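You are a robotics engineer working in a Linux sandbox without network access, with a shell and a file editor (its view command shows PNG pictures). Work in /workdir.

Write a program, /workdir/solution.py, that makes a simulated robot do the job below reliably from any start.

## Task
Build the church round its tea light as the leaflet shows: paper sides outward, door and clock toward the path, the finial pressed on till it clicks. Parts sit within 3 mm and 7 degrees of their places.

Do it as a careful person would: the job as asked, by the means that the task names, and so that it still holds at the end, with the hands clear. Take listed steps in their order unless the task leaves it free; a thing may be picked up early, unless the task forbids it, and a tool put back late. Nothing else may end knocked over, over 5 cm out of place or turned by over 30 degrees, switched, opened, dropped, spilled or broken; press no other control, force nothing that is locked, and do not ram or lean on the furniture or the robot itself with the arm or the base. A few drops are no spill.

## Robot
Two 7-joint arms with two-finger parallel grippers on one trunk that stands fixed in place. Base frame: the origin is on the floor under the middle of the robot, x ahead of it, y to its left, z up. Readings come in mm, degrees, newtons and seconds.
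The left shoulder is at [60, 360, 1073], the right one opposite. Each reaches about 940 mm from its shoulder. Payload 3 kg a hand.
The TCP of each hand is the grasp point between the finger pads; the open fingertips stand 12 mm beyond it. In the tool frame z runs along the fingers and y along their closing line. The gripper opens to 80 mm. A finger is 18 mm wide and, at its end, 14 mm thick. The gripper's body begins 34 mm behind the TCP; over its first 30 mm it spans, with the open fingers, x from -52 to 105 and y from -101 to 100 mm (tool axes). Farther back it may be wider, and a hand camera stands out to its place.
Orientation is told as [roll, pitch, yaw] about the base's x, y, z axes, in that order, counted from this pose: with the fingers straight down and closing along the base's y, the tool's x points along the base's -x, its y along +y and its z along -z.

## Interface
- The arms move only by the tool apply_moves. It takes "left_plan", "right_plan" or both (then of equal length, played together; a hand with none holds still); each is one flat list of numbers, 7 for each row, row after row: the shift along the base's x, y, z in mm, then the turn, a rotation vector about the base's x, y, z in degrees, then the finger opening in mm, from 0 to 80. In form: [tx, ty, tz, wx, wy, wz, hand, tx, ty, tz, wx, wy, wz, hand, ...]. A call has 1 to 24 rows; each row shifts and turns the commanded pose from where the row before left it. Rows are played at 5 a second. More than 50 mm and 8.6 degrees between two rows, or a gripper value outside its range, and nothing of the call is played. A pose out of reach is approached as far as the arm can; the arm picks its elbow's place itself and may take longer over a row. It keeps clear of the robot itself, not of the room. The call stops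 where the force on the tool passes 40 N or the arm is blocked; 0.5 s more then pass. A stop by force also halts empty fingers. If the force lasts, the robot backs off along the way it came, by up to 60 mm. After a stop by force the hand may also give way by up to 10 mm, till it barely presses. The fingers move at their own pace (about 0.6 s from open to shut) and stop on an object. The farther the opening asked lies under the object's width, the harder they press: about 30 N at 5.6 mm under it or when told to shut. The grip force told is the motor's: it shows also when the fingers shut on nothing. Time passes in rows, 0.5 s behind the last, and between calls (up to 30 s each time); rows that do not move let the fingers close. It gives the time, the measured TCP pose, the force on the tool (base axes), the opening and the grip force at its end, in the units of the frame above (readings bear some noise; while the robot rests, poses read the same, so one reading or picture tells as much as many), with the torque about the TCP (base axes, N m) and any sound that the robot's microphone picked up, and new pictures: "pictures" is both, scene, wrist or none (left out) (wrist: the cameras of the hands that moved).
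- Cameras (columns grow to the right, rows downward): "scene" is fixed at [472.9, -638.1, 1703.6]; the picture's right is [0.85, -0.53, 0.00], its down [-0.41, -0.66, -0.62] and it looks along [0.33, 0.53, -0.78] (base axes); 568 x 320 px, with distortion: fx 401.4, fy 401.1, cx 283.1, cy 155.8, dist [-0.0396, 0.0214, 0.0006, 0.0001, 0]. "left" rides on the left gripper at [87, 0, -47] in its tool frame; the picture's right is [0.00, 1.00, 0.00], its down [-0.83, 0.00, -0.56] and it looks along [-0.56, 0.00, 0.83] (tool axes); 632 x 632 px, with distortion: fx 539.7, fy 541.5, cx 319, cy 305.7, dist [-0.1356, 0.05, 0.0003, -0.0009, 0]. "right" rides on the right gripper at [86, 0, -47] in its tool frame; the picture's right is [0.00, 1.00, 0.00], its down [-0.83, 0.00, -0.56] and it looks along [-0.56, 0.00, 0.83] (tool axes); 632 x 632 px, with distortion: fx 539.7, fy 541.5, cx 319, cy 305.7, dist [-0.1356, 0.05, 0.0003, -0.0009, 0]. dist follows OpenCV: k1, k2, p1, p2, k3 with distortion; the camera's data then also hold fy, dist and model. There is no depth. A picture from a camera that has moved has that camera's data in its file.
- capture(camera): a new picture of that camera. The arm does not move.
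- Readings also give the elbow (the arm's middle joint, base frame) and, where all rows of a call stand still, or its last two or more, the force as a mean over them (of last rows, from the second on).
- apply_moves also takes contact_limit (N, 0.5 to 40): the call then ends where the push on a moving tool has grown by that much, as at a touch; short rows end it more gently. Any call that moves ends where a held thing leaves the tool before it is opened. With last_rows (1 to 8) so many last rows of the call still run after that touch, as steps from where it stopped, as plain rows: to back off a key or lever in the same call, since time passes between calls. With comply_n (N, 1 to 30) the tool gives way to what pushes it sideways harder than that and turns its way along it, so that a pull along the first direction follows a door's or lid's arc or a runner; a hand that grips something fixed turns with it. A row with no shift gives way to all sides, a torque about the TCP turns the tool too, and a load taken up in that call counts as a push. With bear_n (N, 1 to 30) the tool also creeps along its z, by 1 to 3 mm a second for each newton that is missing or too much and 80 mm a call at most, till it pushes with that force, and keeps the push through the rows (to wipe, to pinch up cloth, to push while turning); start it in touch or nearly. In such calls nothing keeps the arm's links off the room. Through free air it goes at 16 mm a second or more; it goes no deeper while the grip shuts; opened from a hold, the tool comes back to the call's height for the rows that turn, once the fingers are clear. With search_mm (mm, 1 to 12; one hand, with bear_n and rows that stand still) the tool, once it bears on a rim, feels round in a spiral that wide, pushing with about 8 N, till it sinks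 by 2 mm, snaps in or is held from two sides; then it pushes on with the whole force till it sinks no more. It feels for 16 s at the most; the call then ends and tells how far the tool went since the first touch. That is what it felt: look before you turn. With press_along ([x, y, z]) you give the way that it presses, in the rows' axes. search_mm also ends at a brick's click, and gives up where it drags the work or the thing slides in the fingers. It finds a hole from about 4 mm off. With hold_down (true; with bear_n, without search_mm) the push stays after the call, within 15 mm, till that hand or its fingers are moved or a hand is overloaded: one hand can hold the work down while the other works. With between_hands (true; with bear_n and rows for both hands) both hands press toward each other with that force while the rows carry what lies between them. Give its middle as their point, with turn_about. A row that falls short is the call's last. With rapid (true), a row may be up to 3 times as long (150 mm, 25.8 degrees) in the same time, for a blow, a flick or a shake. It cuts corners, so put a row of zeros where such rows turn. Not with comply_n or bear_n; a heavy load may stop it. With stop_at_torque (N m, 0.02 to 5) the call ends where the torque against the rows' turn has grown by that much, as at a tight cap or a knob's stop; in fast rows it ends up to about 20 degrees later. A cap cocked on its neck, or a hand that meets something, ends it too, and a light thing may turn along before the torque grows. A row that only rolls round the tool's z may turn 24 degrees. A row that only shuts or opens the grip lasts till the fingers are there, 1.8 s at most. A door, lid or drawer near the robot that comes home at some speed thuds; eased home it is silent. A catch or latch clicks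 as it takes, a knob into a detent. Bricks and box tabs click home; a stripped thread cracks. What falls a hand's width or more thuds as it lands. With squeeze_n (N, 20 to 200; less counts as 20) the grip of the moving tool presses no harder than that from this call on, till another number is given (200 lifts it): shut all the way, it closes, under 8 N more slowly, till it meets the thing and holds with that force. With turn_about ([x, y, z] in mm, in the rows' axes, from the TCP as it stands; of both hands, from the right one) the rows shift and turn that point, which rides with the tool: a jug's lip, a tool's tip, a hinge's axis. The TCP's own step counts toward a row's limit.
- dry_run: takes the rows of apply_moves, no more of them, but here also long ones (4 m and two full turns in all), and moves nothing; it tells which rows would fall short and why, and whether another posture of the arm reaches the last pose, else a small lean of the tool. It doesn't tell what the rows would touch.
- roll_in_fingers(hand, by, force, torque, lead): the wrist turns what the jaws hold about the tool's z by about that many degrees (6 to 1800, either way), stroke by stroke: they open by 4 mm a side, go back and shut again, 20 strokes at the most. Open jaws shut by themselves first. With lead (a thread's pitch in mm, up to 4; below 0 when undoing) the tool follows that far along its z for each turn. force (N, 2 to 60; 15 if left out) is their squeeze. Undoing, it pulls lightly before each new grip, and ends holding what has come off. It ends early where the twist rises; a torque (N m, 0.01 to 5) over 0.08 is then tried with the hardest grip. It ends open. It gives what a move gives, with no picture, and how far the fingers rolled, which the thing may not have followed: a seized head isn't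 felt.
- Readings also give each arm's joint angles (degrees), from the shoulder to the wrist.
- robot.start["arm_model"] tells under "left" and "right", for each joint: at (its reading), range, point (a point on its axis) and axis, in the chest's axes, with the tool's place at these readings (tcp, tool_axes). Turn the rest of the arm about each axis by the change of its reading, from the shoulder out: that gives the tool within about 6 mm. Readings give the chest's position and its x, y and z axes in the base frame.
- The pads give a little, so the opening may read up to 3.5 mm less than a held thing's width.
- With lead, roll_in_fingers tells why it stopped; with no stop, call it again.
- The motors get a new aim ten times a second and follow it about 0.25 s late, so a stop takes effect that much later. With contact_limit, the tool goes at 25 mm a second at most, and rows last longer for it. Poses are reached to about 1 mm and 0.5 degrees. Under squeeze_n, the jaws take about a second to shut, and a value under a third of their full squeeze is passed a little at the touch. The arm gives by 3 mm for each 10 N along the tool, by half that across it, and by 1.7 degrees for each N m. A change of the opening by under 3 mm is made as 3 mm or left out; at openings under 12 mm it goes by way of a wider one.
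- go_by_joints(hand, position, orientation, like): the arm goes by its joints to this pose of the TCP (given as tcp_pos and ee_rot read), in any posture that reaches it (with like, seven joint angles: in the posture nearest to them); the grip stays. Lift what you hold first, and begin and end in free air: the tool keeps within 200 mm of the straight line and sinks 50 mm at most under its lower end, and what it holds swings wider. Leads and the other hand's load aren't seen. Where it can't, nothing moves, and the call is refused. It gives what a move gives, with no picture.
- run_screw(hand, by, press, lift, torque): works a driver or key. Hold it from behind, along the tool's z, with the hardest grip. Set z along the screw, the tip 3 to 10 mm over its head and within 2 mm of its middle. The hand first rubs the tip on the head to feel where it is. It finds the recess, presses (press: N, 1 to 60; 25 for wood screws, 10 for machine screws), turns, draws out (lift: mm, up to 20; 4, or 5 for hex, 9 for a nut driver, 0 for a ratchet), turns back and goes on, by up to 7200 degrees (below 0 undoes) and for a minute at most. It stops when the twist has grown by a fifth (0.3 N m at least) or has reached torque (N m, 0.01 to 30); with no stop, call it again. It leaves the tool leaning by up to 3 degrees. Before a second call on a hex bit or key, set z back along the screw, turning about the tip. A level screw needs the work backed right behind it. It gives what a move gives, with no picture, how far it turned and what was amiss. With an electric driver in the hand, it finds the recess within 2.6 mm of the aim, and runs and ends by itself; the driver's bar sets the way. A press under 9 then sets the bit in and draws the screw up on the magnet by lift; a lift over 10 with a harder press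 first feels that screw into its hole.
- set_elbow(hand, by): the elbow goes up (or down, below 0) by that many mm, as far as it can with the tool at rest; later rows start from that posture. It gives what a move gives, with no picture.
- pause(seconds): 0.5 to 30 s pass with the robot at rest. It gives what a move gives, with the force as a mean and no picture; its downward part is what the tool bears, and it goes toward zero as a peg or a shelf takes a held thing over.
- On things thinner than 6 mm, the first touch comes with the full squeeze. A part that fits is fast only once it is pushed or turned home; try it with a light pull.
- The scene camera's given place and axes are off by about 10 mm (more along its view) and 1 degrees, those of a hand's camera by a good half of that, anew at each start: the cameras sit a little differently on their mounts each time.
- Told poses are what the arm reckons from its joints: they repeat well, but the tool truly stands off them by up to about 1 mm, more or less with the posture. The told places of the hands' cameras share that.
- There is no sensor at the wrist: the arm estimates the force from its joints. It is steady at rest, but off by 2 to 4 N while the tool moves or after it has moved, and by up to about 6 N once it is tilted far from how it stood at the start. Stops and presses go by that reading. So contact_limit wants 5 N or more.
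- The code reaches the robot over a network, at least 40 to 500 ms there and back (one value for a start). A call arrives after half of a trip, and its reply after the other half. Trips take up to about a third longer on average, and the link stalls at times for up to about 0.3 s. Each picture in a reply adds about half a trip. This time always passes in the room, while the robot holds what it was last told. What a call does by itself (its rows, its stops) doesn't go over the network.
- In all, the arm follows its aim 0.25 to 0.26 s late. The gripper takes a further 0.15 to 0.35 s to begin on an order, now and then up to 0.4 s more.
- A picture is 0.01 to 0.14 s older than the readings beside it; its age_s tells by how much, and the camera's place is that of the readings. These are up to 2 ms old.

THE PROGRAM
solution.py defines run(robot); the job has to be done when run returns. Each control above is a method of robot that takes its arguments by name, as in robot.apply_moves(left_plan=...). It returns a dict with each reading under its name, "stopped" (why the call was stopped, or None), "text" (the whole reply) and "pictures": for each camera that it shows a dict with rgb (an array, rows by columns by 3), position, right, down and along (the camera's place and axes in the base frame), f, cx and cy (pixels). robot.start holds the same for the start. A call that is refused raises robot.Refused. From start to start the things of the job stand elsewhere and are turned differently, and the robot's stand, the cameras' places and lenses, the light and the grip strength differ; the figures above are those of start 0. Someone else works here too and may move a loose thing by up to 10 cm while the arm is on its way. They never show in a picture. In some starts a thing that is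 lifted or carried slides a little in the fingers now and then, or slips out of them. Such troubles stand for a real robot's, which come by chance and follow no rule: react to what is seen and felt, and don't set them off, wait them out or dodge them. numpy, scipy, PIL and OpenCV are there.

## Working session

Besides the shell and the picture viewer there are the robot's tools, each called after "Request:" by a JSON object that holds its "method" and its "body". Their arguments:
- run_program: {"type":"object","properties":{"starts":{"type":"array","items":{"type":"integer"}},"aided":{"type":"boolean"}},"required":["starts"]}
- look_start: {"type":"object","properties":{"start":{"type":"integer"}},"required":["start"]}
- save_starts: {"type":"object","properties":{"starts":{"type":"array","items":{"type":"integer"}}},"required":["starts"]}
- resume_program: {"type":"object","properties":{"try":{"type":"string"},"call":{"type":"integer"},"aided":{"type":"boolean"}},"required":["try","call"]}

Start 0 reads:
t: 0.0
left_tcp_pos: [637.7, 113.3, 1163.9]
left_ee_rot: [0.0, 0.0, 0.1]
left_contact_force: [0.0, 0.0, 0.0]
left_moment: [0.0, 0.0, 0.0]
left_opening: 79.9
left_grip_force: 0.2
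left_joint angles: [18.3, 12.3, 5.5, 89.0, -1.2, 78.8, 23.9]
left_elbow: [196.9, 305.9, 1364.0]
right_tcp_pos: [483.1, -337.4, 1258.3]
right_ee_rot: [0.0, 0.0, 0.0]
right_contact_force: [0.0, 0.0, 0.0]
right_moment: [0.0, 0.0, 0.0]
right_opening: 79.9
right_grip_force: 0.1
right_joint angles: [1.6, -23.6, 1.1, 115.5, 0.4, 88.1, 2.6]
right_elbow: [9.1, -360.0, 1396.0]
chest position: [0.1, 0.1, 1073.2]
chest axes: [[1.0, 0.0004, 0.0], [-0.0004, 1.0, 0.0], [0.0, 0.0, 1.0]]
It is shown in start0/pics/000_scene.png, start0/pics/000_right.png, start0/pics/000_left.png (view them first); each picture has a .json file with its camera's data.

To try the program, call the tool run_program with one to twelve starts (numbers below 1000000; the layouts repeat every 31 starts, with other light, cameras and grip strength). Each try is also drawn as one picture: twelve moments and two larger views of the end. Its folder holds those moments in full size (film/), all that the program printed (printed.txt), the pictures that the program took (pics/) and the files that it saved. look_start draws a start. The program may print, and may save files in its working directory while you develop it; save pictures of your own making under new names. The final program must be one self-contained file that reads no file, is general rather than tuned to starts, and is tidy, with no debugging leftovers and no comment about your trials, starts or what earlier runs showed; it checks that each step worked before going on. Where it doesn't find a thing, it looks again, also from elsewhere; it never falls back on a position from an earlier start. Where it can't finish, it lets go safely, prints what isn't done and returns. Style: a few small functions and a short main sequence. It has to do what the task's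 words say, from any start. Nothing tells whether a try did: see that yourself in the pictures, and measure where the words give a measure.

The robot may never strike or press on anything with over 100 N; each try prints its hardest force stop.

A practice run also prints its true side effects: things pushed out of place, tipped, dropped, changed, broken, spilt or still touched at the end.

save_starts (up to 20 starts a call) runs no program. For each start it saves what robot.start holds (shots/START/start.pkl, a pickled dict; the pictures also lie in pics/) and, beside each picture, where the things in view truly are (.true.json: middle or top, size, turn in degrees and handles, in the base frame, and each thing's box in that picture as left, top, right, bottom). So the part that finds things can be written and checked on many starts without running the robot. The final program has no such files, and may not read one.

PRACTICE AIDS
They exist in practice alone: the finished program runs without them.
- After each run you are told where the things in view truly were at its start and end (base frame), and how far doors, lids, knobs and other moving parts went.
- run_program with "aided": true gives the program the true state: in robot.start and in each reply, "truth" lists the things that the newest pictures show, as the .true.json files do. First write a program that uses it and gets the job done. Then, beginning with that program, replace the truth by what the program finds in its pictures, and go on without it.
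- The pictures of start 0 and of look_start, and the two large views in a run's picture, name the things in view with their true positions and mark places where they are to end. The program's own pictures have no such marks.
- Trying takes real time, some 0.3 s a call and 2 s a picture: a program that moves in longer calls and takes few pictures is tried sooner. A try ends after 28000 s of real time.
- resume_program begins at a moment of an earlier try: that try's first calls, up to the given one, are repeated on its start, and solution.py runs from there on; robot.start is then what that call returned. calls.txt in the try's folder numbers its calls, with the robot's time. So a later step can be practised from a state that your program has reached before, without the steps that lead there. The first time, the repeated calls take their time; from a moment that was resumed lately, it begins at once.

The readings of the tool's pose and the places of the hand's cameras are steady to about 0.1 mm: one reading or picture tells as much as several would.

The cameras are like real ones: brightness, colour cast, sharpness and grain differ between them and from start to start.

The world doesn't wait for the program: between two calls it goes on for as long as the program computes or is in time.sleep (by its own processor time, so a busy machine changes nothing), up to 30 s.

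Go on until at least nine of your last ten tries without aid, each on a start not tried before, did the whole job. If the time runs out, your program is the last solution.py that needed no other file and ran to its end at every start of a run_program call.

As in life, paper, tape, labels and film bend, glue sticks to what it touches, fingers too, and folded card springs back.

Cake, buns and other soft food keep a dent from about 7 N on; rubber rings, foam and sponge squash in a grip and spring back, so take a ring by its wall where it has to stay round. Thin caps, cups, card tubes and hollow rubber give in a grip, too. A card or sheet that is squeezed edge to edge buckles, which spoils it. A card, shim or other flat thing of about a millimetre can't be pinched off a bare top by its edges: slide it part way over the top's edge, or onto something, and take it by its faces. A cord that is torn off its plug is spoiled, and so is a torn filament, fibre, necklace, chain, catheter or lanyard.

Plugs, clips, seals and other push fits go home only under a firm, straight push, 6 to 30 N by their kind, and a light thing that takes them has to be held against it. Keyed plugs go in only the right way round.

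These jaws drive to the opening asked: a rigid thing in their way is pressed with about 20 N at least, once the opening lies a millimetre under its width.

```bash
cd /workdir; ls -laR . | head -50; cat start0/pics/*.json; nproc; free -g; python3 -c "import cv2, scipy, numpy; print(cv2.__version__, scipy.__version__, numpy.__version__)"
```

```text
.:
total 16
drwxr-xr-x  4 agent agent 4096 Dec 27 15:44 .
drwxr-xr-x 22 root  root  4096 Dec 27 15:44 ..
drwxr-xr-x  2 agent agent 4096 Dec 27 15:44 pics
drwxr-xr-x  3 agent agent 4096 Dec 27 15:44 start0

./pics:
total 8
drwxr-xr-x 2 agent agent 4096 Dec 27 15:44 .
drwxr-xr-x 4 agent agent 4096 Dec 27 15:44 ..

./start0:
total 12
drwxr-xr-x 3 agent agent 4096 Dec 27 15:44 .
drwxr-xr-x 4 agent agent 4096 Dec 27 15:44 ..
drwxr-xr-x 2 agent agent 4096 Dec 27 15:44 pics

./start0/pics:
total 1308
drwxr-xr-x 2 agent agent   4096 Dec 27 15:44 .
drwxr-xr-x 3 agent agent   4096 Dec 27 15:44 ..
-rw-r--r-- 1 agent agent    268 Jan  1  1970 000_left.json
-rw-r--r-- 1 agent agent 579323 Jan  1  1970 000_left.png
-rw-r--r-- 1 agent agent    270 Jan  1  1970 000_right.json
-rw-r--r-- 1 agent agent 449589 Jan  1  1970 000_right.png
-rw-r--r-- 1 agent agent    274 Jan  1  1970 000_scene.json
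-rw-r--r-- 1 agent agent 283453 Jan  1  1970 000_scene.png
{"position": [551.6, 113.3, 1210.3], "right": [-0.0017, 1.0, 0.0003], "down": [0.8271, 0.0013, 0.562], "along": [0.562, 0.0013, -0.8271], "f": 539.7, "cx": 319.0, "cy": 305.7, "fy": 541.5, "dist": [-0.1356, 0.05, 0.0003, -0.0009, 0], "model": "radial", "age_s": 0.054}{"position": [398.4, -336.9, 1306.0], "right": [-0.001, 1.0, 0.0004], "down": [0.8274, 0.0006, 0.5616], "along": [0.5616, 0.0008, -0.8274], "f": 539.7, "cx": 319.0, "cy": 305.7, "fy": 541.5, "dist": [-0.1356, 0.05, 0.0003, -0.0009, 0], "model": "radial", "age_s": 0.046}{"position": [472.9, -638.1, 1703.6], "right": [0.8497, -0.5273, 0.0], "down": [-0.4116, -0.6632, -0.625], "along": [0.3296, 0.5311, -0.7806], "f": 401.4, "cx": 283.1, "cy": 155.8, "fy": 401.1, "dist": [-0.0396, 0.0214, 0.0006, 0.0001, 0], "model": "radial", "age_s": 0.032}2
               total        used        free      shared  buff/cache   available
Mem:               3           0           3           0           0           3
Swap:              0           0           0
4.12.0 1.16.1 2.3.5
```

View /workdir/start0/pics/000_scene.png

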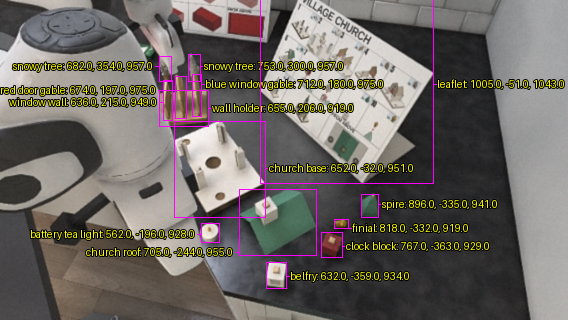

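View /workdir/start0/pics/000_left.png

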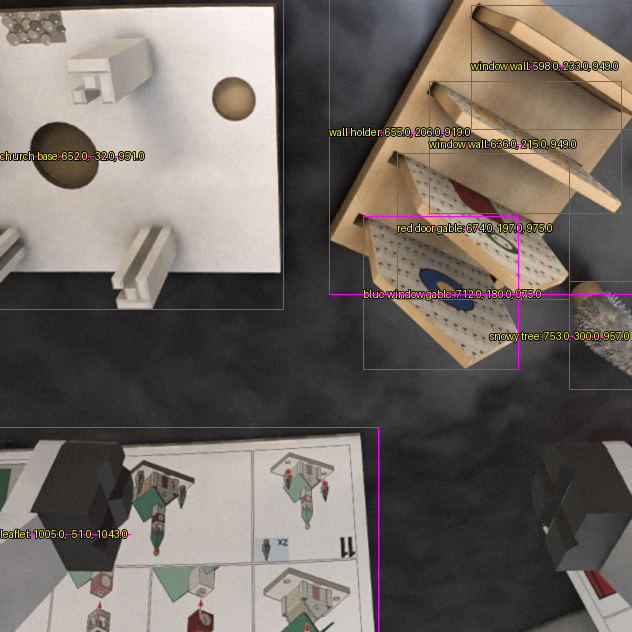

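View /workdir/start0/pics/000_right.png

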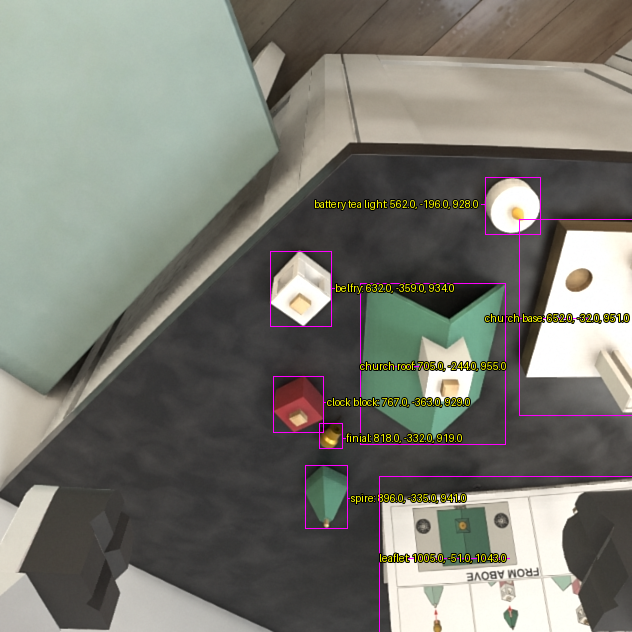

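Request:
{"method": "save_starts", "body": {"starts": [0,1,2,3,4,5,6,7,8,9,10,11,12,13,14,15,16,17,18,19]}}

```text
shots/0: start.pkl, pics/000_scene.true.json, pics/000_right.true.json, pics/000_left.true.json
shots/1: start.pkl, pics/000_scene.true.json, pics/000_right.true.json, pics/000_left.true.json
shots/2: start.pkl, pics/000_scene.true.json, pics/000_right.true.json, pics/000_left.true.json
shots/3: start.pkl, pics/000_scene.true.json, pics/000_right.true.json, pics/000_left.true.json
shots/4: start.pkl, pics/000_scene.true.json, pics/000_right.true.json, pics/000_left.true.json
shots/5: start.pkl, pics/000_scene.true.json, pics/000_right.true.json, pics/000_left.true.json
shots/6: start.pkl, pics/000_scene.true.json, pics/000_right.true.json, pics/000_left.true.json
shots/7: start.pkl, pics/000_scene.true.json, pics/000_right.true.json, pics/000_left.true.json
shots/8: start.pkl, pics/000_scene.true.json, pics/000_right.true.json, pics/000_left.true.json
shots/9: start.pkl, pics/000_scene.true.json, pics/000_right.true.json, pics/000_left.true.json
shots/10: start.pkl, pics/000_scene.true.json, pics/000_right.true.json, pics/000_left.true.json
shots/11: start.pkl, pics/000_scene.true.json, pics/000_right.true.json, pics/000_left.true.json
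shots/12: start.pkl, pics/000_scene.true.json, pics/000_right.true.json, pics/000_left.true.json
shots/13: start.pkl, pics/000_scene.true.json, pics/000_right.true.json, pics/000_left.true.json
shots/14: start.pkl, pics/000_scene.true.json, pics/000_right.true.json, pics/000_left.true.json
shots/15: start.pkl, pics/000_scene.true.json, pics/000_right.true.json, pics/000_left.true.json
shots/16: start.pkl, pics/000_scene.true.json, pics/000_right.true.json, pics/000_left.true.json
shots/17: start.pkl, pics/000_scene.true.json, pics/000_right.true.json, pics/000_left.true.json
shots/18: start.pkl, pics/000_scene.true.json, pics/000_right.true.json, pics/000_left.true.json
shots/19: start.pkl, pics/000_scene.true.json, pics/000_right.true.json, pics/000_left.true.json
```

Request:
{"method": "look_start", "body": {"start": 1}}

```text
t: 0.0
left_tcp_pos: [641.1, 136.7, 1207.5]
left_ee_rot: [0.0, -0.1, 0.2]
left_contact_force: [0.0, 0.0, 0.0]
left_moment: [0.0, 0.0, 0.0]
left_opening: 80.0
left_grip_force: 0.0
left_joint angles: [17.6, 11.7, 4.0, 83.4, -0.9, 84.9, 21.7]
left_elbow: [196.0, 311.0, 1365.9]
right_tcp_pos: [425.3, -349.1, 1190.3]
right_ee_rot: [0.0, 0.1, 0.0]
right_contact_force: [0.0, 0.0, 0.0]
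right_moment: [0.0, 0.0, 0.0]
right_opening: 80.0
right_grip_force: 0.0
right_joint angles: [4.0, -35.2, -1.8, 134.6, -1.0, 80.7, 2.7]
right_elbow: [-53.9, -371.1, 1378.9]
chest position: [-0.2, 0.1, 1073.0]
chest axes: [[1.0, 0.0004, 0.0], [-0.0004, 1.0, 0.0], [0.0, 0.0, 1.0]]
pictures: runs/002_start1/pics/000_scene.png, runs/002_start1/pics/000_right.png, runs/002_start1/pics/000_left.png
```

```bash
cd /workdir; ls -R shots/0 runs; cat shots/0/pics/000_scene.true.json; echo; cat shots/0/pics/000_left.true.json; echo;  python3 -c "
import pickle
d=pickle.load(open('shots/0/start.pkl','rb'))
for k,v in d.items():
    if k=='pictures':
        for c,p in v.items(): print(c,{a:(b if a!='rgb' else b.shape) for a,b in p.items()})
    else: print(k,v)
"
```

```text
runs:
002_start1

runs/002_start1:
pics

runs/002_start1/pics:
000_left.json
000_left.png
000_right.json
000_right.png
000_scene.json
000_scene.png

shots/0:
pics
start.pkl

shots/0/pics:
000_left.json
000_left.png
000_left.true.json
000_right.json
000_right.png
000_right.true.json
000_scene.json
000_scene.png
000_scene.true.json
{"time_s": 0.0, "things": [{"name": "church base", "centre": [652.0, -32.0, 951.0], "size": [240.0, 150.0, 82.0], "yaw": -90.0, "tilt": 0, "foot_top_z": [910.0, 992.0], "box": [174, 121, 265, 217]}, {"name": "battery tea light", "centre": [562.0, -196.0, 928.0], "size": [38.0, 38.0, 36.0], "yaw": 26.0, "tilt": 0, "foot_top_z": [910.0, 946.0], "box": [201, 223, 219, 242]}, {"name": "window wall", "centre": [598.0, 233.0, 949.0], "size": [96.0, 6.0, 66.0], "yaw": -115.0, "tilt": 0, "foot_top_z": [916.0, 982.0]}, {"name": "window wall", "centre": [636.0, 215.0, 949.0], "size": [96.0, 6.0, 66.0], "yaw": -115.0, "tilt": 0, "foot_top_z": [916.0, 982.0], "box": [163, 80, 172, 120]}, {"name":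 "red door gable", "centre": [674.0, 197.0, 975.0], "size": [88.0, 6.0, 118.0], "yaw": -115.0, "tilt": 0, "foot_top_z": [916.0, 1034.0], "box": [175, 76, 186, 118]}, {"name": "blue window gable", "centre": [712.0, 180.0, 975.0], "size": [88.0, 6.0, 118.0], "yaw": -115.0, "tilt": 0, "foot_top_z": [916.0, 1034.0], "box": [192, 74, 201, 116]}, {"name": "church roof", "centre": [705.0, -244.0, 955.0], "size": [120.0, 132.0, 91.0], "yaw": -90.0, "tilt": 0, "foot_top_z": [910.0, 1001.0], "box": [239, 189, 316, 255]}, {"name": "clock block", "centre": [767.0, -363.0, 929.0], "size": [34.0, 34.0, 38.0], "yaw": 34.0, "tilt": 0, "foot_top_z": [910.0, 948.0], "box": [321, 232, 342, 257]}, {"name": "belfry", "centre": [632.0, -359.0, 934.0], "size": [34.0, 34.0, 48.0], "yaw": 50.0, "tilt": 0, "foot_top_z": [910.0, 958.0], "box": [266, 262, 286, 288]}, {"name": "spire", "centre": [896.0, -335.0, 941.0], "size": [34.0, 34.0, 63.0], "yaw": -126.0, "tilt": 0, "foot_top_z": [910.0, 973.0], "box": [361, 194, 378, 217]}, {"name": "snowy tree", "centre": [682.0, 354.0, 957.0], "size": [36.0, 36.0, 95.0], "yaw": 13.0, "tilt": 0, "foot_top_z": [910.0, 1005.0], "box": [159, 56, 171, 81]}, {"name": "snowy tree", "centre": [753.0, 300.0, 957.0], "size": [36.0, 36.0, 95.0], "yaw": 166.0, "tilt": 0, "foot_top_z": [910.0, 1005.0], "box": [188, 54, 200, 81]}, {"name": "finial", "centre": [818.0, -332.0, 919.0], "size": [19.0, 19.0, 30.0], "yaw": -25.0, "tilt": 94, "foot_top_z": [909.0, 930.0], "box": [334, 219, 348, 228]}, {"name": "wall holder", "centre": [655.0, 206.0, 919.0], "size": [116.0, 165.0, 18.0], "yaw": -115.0, "tilt": 0, "foot_top_z": [910.0, 928.0], "box": [159, 90, 208, 126]}, {"name": "leaflet", "centre": [1005.0, -51.0, 1043.0], "size": [420.0, 193.0, 265.0], "yaw": -84.0, "tilt": 0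, "foot_top_z": [910.0, 1175.0], "box": [260, -10, 433, 183]}]}
{"time_s": 0.0, "things": [{"name": "church base", "centre": [652.0, -32.0, 951.0], "size": [240.0, 150.0, 82.0], "yaw": -90.0, "tilt": 0, "foot_top_z": [910.0, 992.0], "box": [-21, -1, 283, 309]}, {"name": "battery tea light", "centre": [562.0, -196.0, 928.0], "size": [38.0, 38.0, 36.0], "yaw": 26.0, "tilt": 0, "foot_top_z": [910.0, 946.0]}, {"name": "window wall", "centre": [598.0, 233.0, 949.0], "size": [96.0, 6.0, 66.0], "yaw": -115.0, "tilt": 0, "foot_top_z": [916.0, 982.0], "box": [471, 5, 653, 129]}, {"name": "window wall", "centre": [636.0, 215.0, 949.0], "size": [96.0, 6.0, 66.0], "yaw": -115.0, "tilt": 0, "foot_top_z": [916.0, 982.0], "box": [429, 81, 621, 213]}, {"name": "red door gable", "centre": [674.0, 197.0, 975.0], "size": [88.0, 6.0, 118.0], "yaw": -115.0, "tilt": 0, "foot_top_z": [916.0, 1034.0], "box": [397, 153, 569, 299]}, {"name": "blue window gable", "centre": [712.0, 180.0, 975.0], "size": [88.0, 6.0, 118.0], "yaw": -115.0, "tilt": 0, "foot_top_z": [916.0, 1034.0], "box": [363, 216, 518, 369]}, {"name": "church roof", "centre": [705.0, -244.0, 955.0], "size": [120.0, 132.0, 91.0], "yaw": -90.0, "tilt": 0, "foot_top_z": [910.0, 1001.0]}, {"name": "clock block", "centre": [767.0, -363.0, 929.0], "size": [34.0, 34.0, 38.0], "yaw": 34.0, "tilt": 0, "foot_top_z": [910.0, 948.0]}, {"name": "belfry", "centre": [632.0, -359.0, 934.0], "size": [34.0, 34.0, 48.0], "yaw": 50.0, "tilt": 0, "foot_top_z": [910.0, 958.0]}, {"name": "spire", "centre": [896.0, -335.0, 941.0], "size": [34.0, 34.0, 63.0], "yaw": -126.0, "tilt": 0, "foot_top_z": [910.0, 973.0]}, {"name": "snowy tree", "centre": [682.0, 354.0, 957.0], "size": [36.0, 36.0, 95.0], "yaw": 13.0, "tilt": 0, "foot_top_z": [910.0, 1005.0]}, {"name":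 "snowy tree", "centre": [753.0, 300.0, 957.0], "size": [36.0, 36.0, 95.0], "yaw": 166.0, "tilt": 0, "foot_top_z": [910.0, 1005.0], "box": [569, 281, 655, 389]}, {"name": "finial", "centre": [818.0, -332.0, 919.0], "size": [19.0, 19.0, 30.0], "yaw": -25.0, "tilt": 94, "foot_top_z": [909.0, 930.0]}, {"name": "wall holder", "centre": [655.0, 206.0, 919.0], "size": [116.0, 165.0, 18.0], "yaw": -115.0, "tilt": 0, "foot_top_z": [910.0, 928.0], "box": [329, -34, 657, 294]}, {"name": "leaflet", "centre": [1005.0, -51.0, 1043.0], "size": [420.0, 193.0, 265.0], "yaw": -84.0, "tilt": 0, "foot_top_z": [910.0, 1175.0], "box": [-19, 427, 378, 645]}]}
stopped None
text t: 0.0
left_tcp_pos: [637.7, 113.3, 1163.9]
left_ee_rot: [0.0, 0.0, 0.1]
left_contact_force: [0.0, 0.0, 0.0]
left_moment: [0.0, 0.0, 0.0]
left_opening: 79.9
left_grip_force: 0.2
left_joint angles: [18.3, 12.3, 5.5, 89.0, -1.2, 78.8, 23.9]
left_elbow: [196.9, 305.9, 1364.0]
right_tcp_pos: [483.1, -337.4, 1258.3]
right_ee_rot: [0.0, 0.0, 0.0]
right_contact_force: [0.0, 0.0, 0.0]
right_moment: [0.0, 0.0, 0.0]
right_opening: 79.9
right_grip_force: 0.1
right_joint angles: [1.6, -23.6, 1.1, 115.5, 0.4, 88.1, 2.6]
right_elbow: [9.1, -360.0, 1396.0]
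chest position: [0.1, 0.1, 1073.2]
chest axes: [[1.0, 0.0004, 0.0], [-0.0004, 1.0, 0.0], [0.0, 0.0, 1.0]]
t 0.0
left_tcp_pos [637.7, 113.3, 1163.9]
left_ee_rot [0.0, 0.0, 0.1]
left_contact_force [0.0, 0.0, 0.0]
left_moment [0.0, 0.0, 0.0]
left_opening 79.9
left_grip_force 0.2
left_joint angles [18.3, 12.3, 5.5, 89.0, -1.2, 78.8, 23.9]
left_elbow [196.9, 305.9, 1364.0]
right_tcp_pos [483.1, -337.4, 1258.3]
right_ee_rot [0.0, 0.0, 0.0]
right_contact_force [0.0, 0.0, 0.0]
right_moment [0.0, 0.0, 0.0]
right_opening 79.9
right_grip_force 0.1
right_joint angles [1.6, -23.6, 1.1, 115.5, 0.4, 88.1, 2.6]
right_elbow [9.1, -360.0, 1396.0]
chest position [0.1, 0.1, 1073.2]
chest axes [[1.0, 0.0004, 0.0], [-0.0004, 1.0, 0.0], [0.0, 0.0, 1.0]]
scene {'position': array([ 472.9, -638.1, 1703.6]), 'right': array([ 0.8497, -0.5273,  0.    ]), 'down': array([-0.4116, -0.6632, -0.625 ]), 'along': array([ 0.3296,  0.5311, -0.7806]), 'f': 401.4, 'cx': 283.1, 'cy': 155.8, 'fy': 401.1, 'dist': array([-0.0396,  0.0214,  0.0006,  0.0001,  0.    ]), 'model': 'radial', 'age_s': 0.032, 'rgb': (320, 568, 3)}
right {'position': array([ 398.4, -336.9, 1306. ]), 'right': array([-1.e-03,  1.e+00,  4.e-04]), 'down': array([8.274e-01, 6.000e-04, 5.616e-01]), 'along': array([ 5.616e-01,  8.000e-04, -8.274e-01]), 'f': 539.7, 'cx': 319.0, 'cy': 305.7, 'fy': 541.5, 'dist': array([-0.1356,  0.05  ,  0.0003, -0.0009,  0.    ]), 'model': 'radial', 'age_s': 0.046, 'rgb': (632, 632, 3)}
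left {'position': array([ 551.6,  113.3, 1210.3]), 'right': array([-1.7e-03,  1.0e+00,  3.0e-04]), 'down': array([0.8271, 0.0013, 0.562 ]), 'along': array([ 0.562 ,  0.0013, -0.8271]), 'f': 539.7, 'cx': 319.0, 'cy': 305.7, 'fy': 541.5, 'dist': array([-0.1356,  0.05  ,  0.0003, -0.0009,  0.    ]), 'model': 'radial', 'age_s': 0.054, 'rgb': (632, 632, 3)}
arm_model {'left': {'at': [18.3, 12.26, 5.49, 88.96, -1.18, 78.82, 23.94], 'range': [[-164.0, 164.0], [-99.0, 99.0], [-164.0, 164.0], [6.0, 174.0], [-164.0, 164.0], [-33.0, 179.0], [-209.0, 119.0]], 'point': [[60.0, 360.0, 0.0], [60.0, 360.0, 0.0], [123.7, 338.9, 308.8], [197.4, 306.2, 291.3], [557.2, 148.8, 297.9], [557.2, 148.8, 297.9], [637.7, 113.1, 190.9]], 'axis': [[0.0, 0.0, -1.0], [0.314, 0.9494, 0.0], [-0.2017, 0.0667, -0.9772], [0.4012, 0.9157, -0.0203], [-0.897, 0.3973, 0.1937], [0.405, 0.9143, 0.0], [-0.0002, 0.0002, 1.0]], 'slides': [False, False, False, False, False, False, False], 'tcp': [637.7, 113.1, 90.9], 'tool_axes': [[-1.0, -0.0008, -0.0002], [-0.0008, 1.0, -0.0002], [0.0002, -0.0002, -1.0]]}, 'right': {'at': [1.59, -23.58, 1.13, 115.48, 0.45, 88.12, 2.63], 'range': [[-164.0, 164.0], [-99.0, 99.0], [-164.0, 164.0], [6.0, 174.0], [-164.0, 164.0], [-33.0, 179.0], [-209.0, 119.0]], 'point': [[60.0, -360.0, 0.0], [60.0, -360.0, 0.0], [-66.3, -363.5, 289.6], [9.2, -359.8, 322.6], [395.3, -341.5, 392.3], [395.3, -341.5, 392.3], [483.1, -337.5, 285.3]], 'axis': [[0.0, 0.0, 1.0], [-0.0278, 0.9996, 0.0], [-0.3998, -0.0111, 0.9165], [-0.0459, 0.9989, -0.0079], [0.9984, 0.0456, -0.0333], [-0.0457, 0.999, -0.0001], [-0.0004, -0.0001, -1.0]], 'slides': [False, False, False, False, False, False, False], 'tcp': [483.1, -337.5, 185.3], 'tool_axes': [[-1.0, 0.0002, 0.0004], [0.0002, 1.0, -0.0001], [-0.0004, -0.0001, -1.0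]]}}
```

View /workdir/runs/002_start1/pics/000_scene.png

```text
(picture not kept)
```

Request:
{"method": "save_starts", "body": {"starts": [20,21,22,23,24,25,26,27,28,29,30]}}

```text
shots/20: start.pkl, pics/000_scene.true.json, pics/000_right.true.json, pics/000_left.true.json
shots/21: start.pkl, pics/000_scene.true.json, pics/000_right.true.json, pics/000_left.true.json
shots/22: start.pkl, pics/000_scene.true.json, pics/000_right.true.json, pics/000_left.true.json
shots/23: start.pkl, pics/000_scene.true.json, pics/000_right.true.json, pics/000_left.true.json
shots/24: start.pkl, pics/000_scene.true.json, pics/000_right.true.json, pics/000_left.true.json
shots/25: start.pkl, pics/000_scene.true.json, pics/000_right.true.json, pics/000_left.true.json
shots/26: start.pkl, pics/000_scene.true.json, pics/000_right.true.json, pics/000_left.true.json
shots/27: start.pkl, pics/000_scene.true.json, pics/000_right.true.json, pics/000_left.true.json
shots/28: start.pkl, pics/000_scene.true.json, pics/000_right.true.json, pics/000_left.true.json
shots/29: start.pkl, pics/000_scene.true.json, pics/000_right.true.json, pics/000_left.true.json
shots/30: start.pkl, pics/000_scene.true.json, pics/000_right.true.json, pics/000_left.true.json
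```

```bash
cd /workdir; cat > tab.py <<'E'
import json,pickle,glob
for s in range(31):
    T={}
    L=[]
    for c in ['scene','left','right']:
        for t in json.load(open(f'shots/{s}/pics/000_{c}.true.json'))['things']:
            k=(t['name'],tuple(t['centre']))
            if k not in T: T[k]=t
    d=pickle.load(open(f'shots/{s}/start.pkl','rb'))
    print('---',s,d['left_tcp_pos'],d['right_tcp_pos'],d['pictures']['scene']['position'],d['chest position'])
    print('; '.join(f"{t['name']} {[int(x) for x in t['centre']]} y{int(t['yaw'])}"+(f" t{t['tilt']}" if t['tilt'] else '') for t in T.values()))
E
python3 tab.py
```

```text
--- 0 [637.7, 113.3, 1163.9] [483.1, -337.4, 1258.3] [ 472.9 -638.1 1703.6] [0.1, 0.1, 1073.2]
church base [652, -32, 951] y-90; battery tea light [562, -196, 928] y26; window wall [598, 233, 949] y-115; window wall [636, 215, 949] y-115; red door gable [674, 197, 975] y-115; blue window gable [712, 180, 975] y-115; church roof [705, -244, 955] y-90; clock block [767, -363, 929] y34; belfry [632, -359, 934] y50; spire [896, -335, 941] y-126; snowy tree [682, 354, 957] y13; snowy tree [753, 300, 957] y166; finial [818, -332, 919] y-25 t94; wall holder [655, 206, 919] y-115; leaflet [1005, -51, 1043] y-84
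--- 1 [641.1, 136.7, 1207.5] [425.3, -349.1, 1190.3] [ 356.6 -180.5 1946.4] [-0.2, 0.1, 1073.0]
church base [652, -32, 951] y-90; battery tea light [574, -212, 928] y-55; window wall [595, 201, 949] y-105; window wall [636, 190, 949] y-105; red door gable [676, 180, 975] y-105; blue window gable [717, 169, 975] y-105; church roof [705, -244, 955] y-90; clock block [603, -293, 929] y-56; belfry [848, -353, 934] y95; spire [662, -385, 941] y-133; snowy tree [689, 370, 957] y101; snowy tree [847, 113, 957] y-171; finial [776, -449, 919] y138 t94; wall holder [656, 185, 919] y-105; house ornament [551, 354, 919] y-40; glitter tin [620, 422, 919] y-45
--- 2 [514.3, 140.0, 1180.4] [433.9, -345.6, 1166.7] [ 467.1 -150.8 1907.2] [0.1, -0.0, 1073.0]
church base [652, -32, 951] y-90; battery tea light [707, -375, 928] y99; window wall [593, 178, 949] y-93; window wall [635, 175, 949] y-93; red door gable [677, 173, 975] y-93; blue window gable [719, 171, 975] y-93; church roof [748, -209, 955] y-71; clock block [559, -210, 929] y-61; belfry [575, -284, 934] y117; spire [660, -319, 941] y104; snowy tree [796, 113, 957] y-48; snowy tree [754, 278, 957] y-147; finial [817, -359, 919] y-12 t94; wall holder [656, 174, 919] y-93; house ornament [551, 354, 919] y-40
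--- 3 [561.7, 49.2, 1262.9] [440.9, -281.5, 1156.0] [ 442.2  205.2 1948.8] [0.0, 0.1, 1073.0]
church base [652, -32, 951] y-90; battery tea light [743, -458, 928] y88; window wall [591, 185, 949] y-90; window wall [633, 185, 949] y-90; red door gable [675, 185, 975] y-90; blue window gable [717, 186, 975] y-90; church roof [728, -244, 955] y-81; clock block [587, -275, 929] y-82; belfry [595, -345, 934] y-95; spire [820, -399, 941] y42; snowy tree [785, 383, 957] y137; snowy tree [791, 115, 957] y-77; finial [662, -443, 919] y-178 t94; wall holder [654, 185, 919] y-90
--- 4 [478.8, 75.1, 1241.8] [448.8, -362.4, 1222.7] [ 406.3   74.4 1919.5] [0.0, 0.1, 1073.1]
church base [652, -32, 951] y-90; battery tea light [582, -202, 928] y-49; window wall [643, 187, 949] y-108; window wall [683, 174, 949] y-108; red door gable [723, 162, 975] y-108; blue window gable [763, 149, 975] y-108; church roof [718, -230, 955] y-99; clock block [588, -302, 929] y-80; belfry [662, -355, 934] y-83; spire [880, -378, 941] y-8; snowy tree [667, 355, 957] y-79; snowy tree [891, 266, 957] y-152; finial [726, -422, 919] y10 t94; wall holder [703, 168, 919] y-108; house ornament [551, 354, 919] y-40
--- 5 [477.7, 86.9, 1252.1] [452.3, -397.7, 1211.6] [ 578.8 -831.8 1546.8] [-0.1, 0.0, 1073.0]
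church base [652, -32, 951] y-90; battery tea light [561, -189, 928] y66; window wall [592, 180, 949] y-83; window wall [633, 185, 949] y-83; red door gable [675, 190, 975] y-83; blue window gable [717, 195, 975] y-83; church roof [780, -270, 955] y27; clock block [611, -252, 929] y-55; belfry [663, -340, 934] y85; spire [870, -414, 941] y7; snowy tree [835, 270, 957] y-42; snowy tree [754, 313, 957] y164; finial [728, -411, 919] y50 t94; wall holder [654, 187, 919] y-83; house ornament [552, 354, 919] y-40
--- 6 [423.2, 570.8, 1164.6] [440.7, -283.1, 1228.6] [ 447.2  132.9 2095.1] [0.2, 0.1, 1073.0]Traceback (most recent call last):
  File "/workdir/tab.py", line 11, in <module>
    print('; '.join(f"{t['name']} {[int(x) for x in t['centre']]} y{int(t['yaw'])}"+(f" t{t['tilt']}" if t['tilt'] else '') for t in T.values()))
          ~~~~~~~~~^^^^^^^^^^^^^^^^^^^^^^^^^^^^^^^^^^^^^^^^^^^^^^^^^^^^^^^^^^^^^^^^^^^^^^^^^^^^^^^^^^^^^^^^^^^^^^^^^^^^^^^^^^^^^^^^^^^^^^^^^^^^^
  File "/workdir/tab.py", line 11, in <genexpr>
    print('; '.join(f"{t['name']} {[int(x) for x in t['centre']]} y{int(t['yaw'])}"+(f" t{t['tilt']}" if t['tilt'] else '') for t in T.values()))
                                                                        ~^^^^^^^
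KeyError: 'yaw'
```

```bash
cd /workdir; mkdir -p my; python3 -c "
import cv2,numpy as np
ims=[cv2.imread(f'shots/{s}/pics/000_scene.png') for s in range(12)]
cv2.imwrite('my/scenes0.png',np.vstack([np.hstack(ims[i*3:i*3+3]) for i in range(4)]))
ims=[cv2.imread(f'shots/{s}/pics/000_scene.png') for s in range(12,24)]
cv2.imwrite('my/scenes1.png',np.vstack([np.hstack(ims[i*3:i*3+3]) for i in range(4)]))
"
```

```text
(no output)
```

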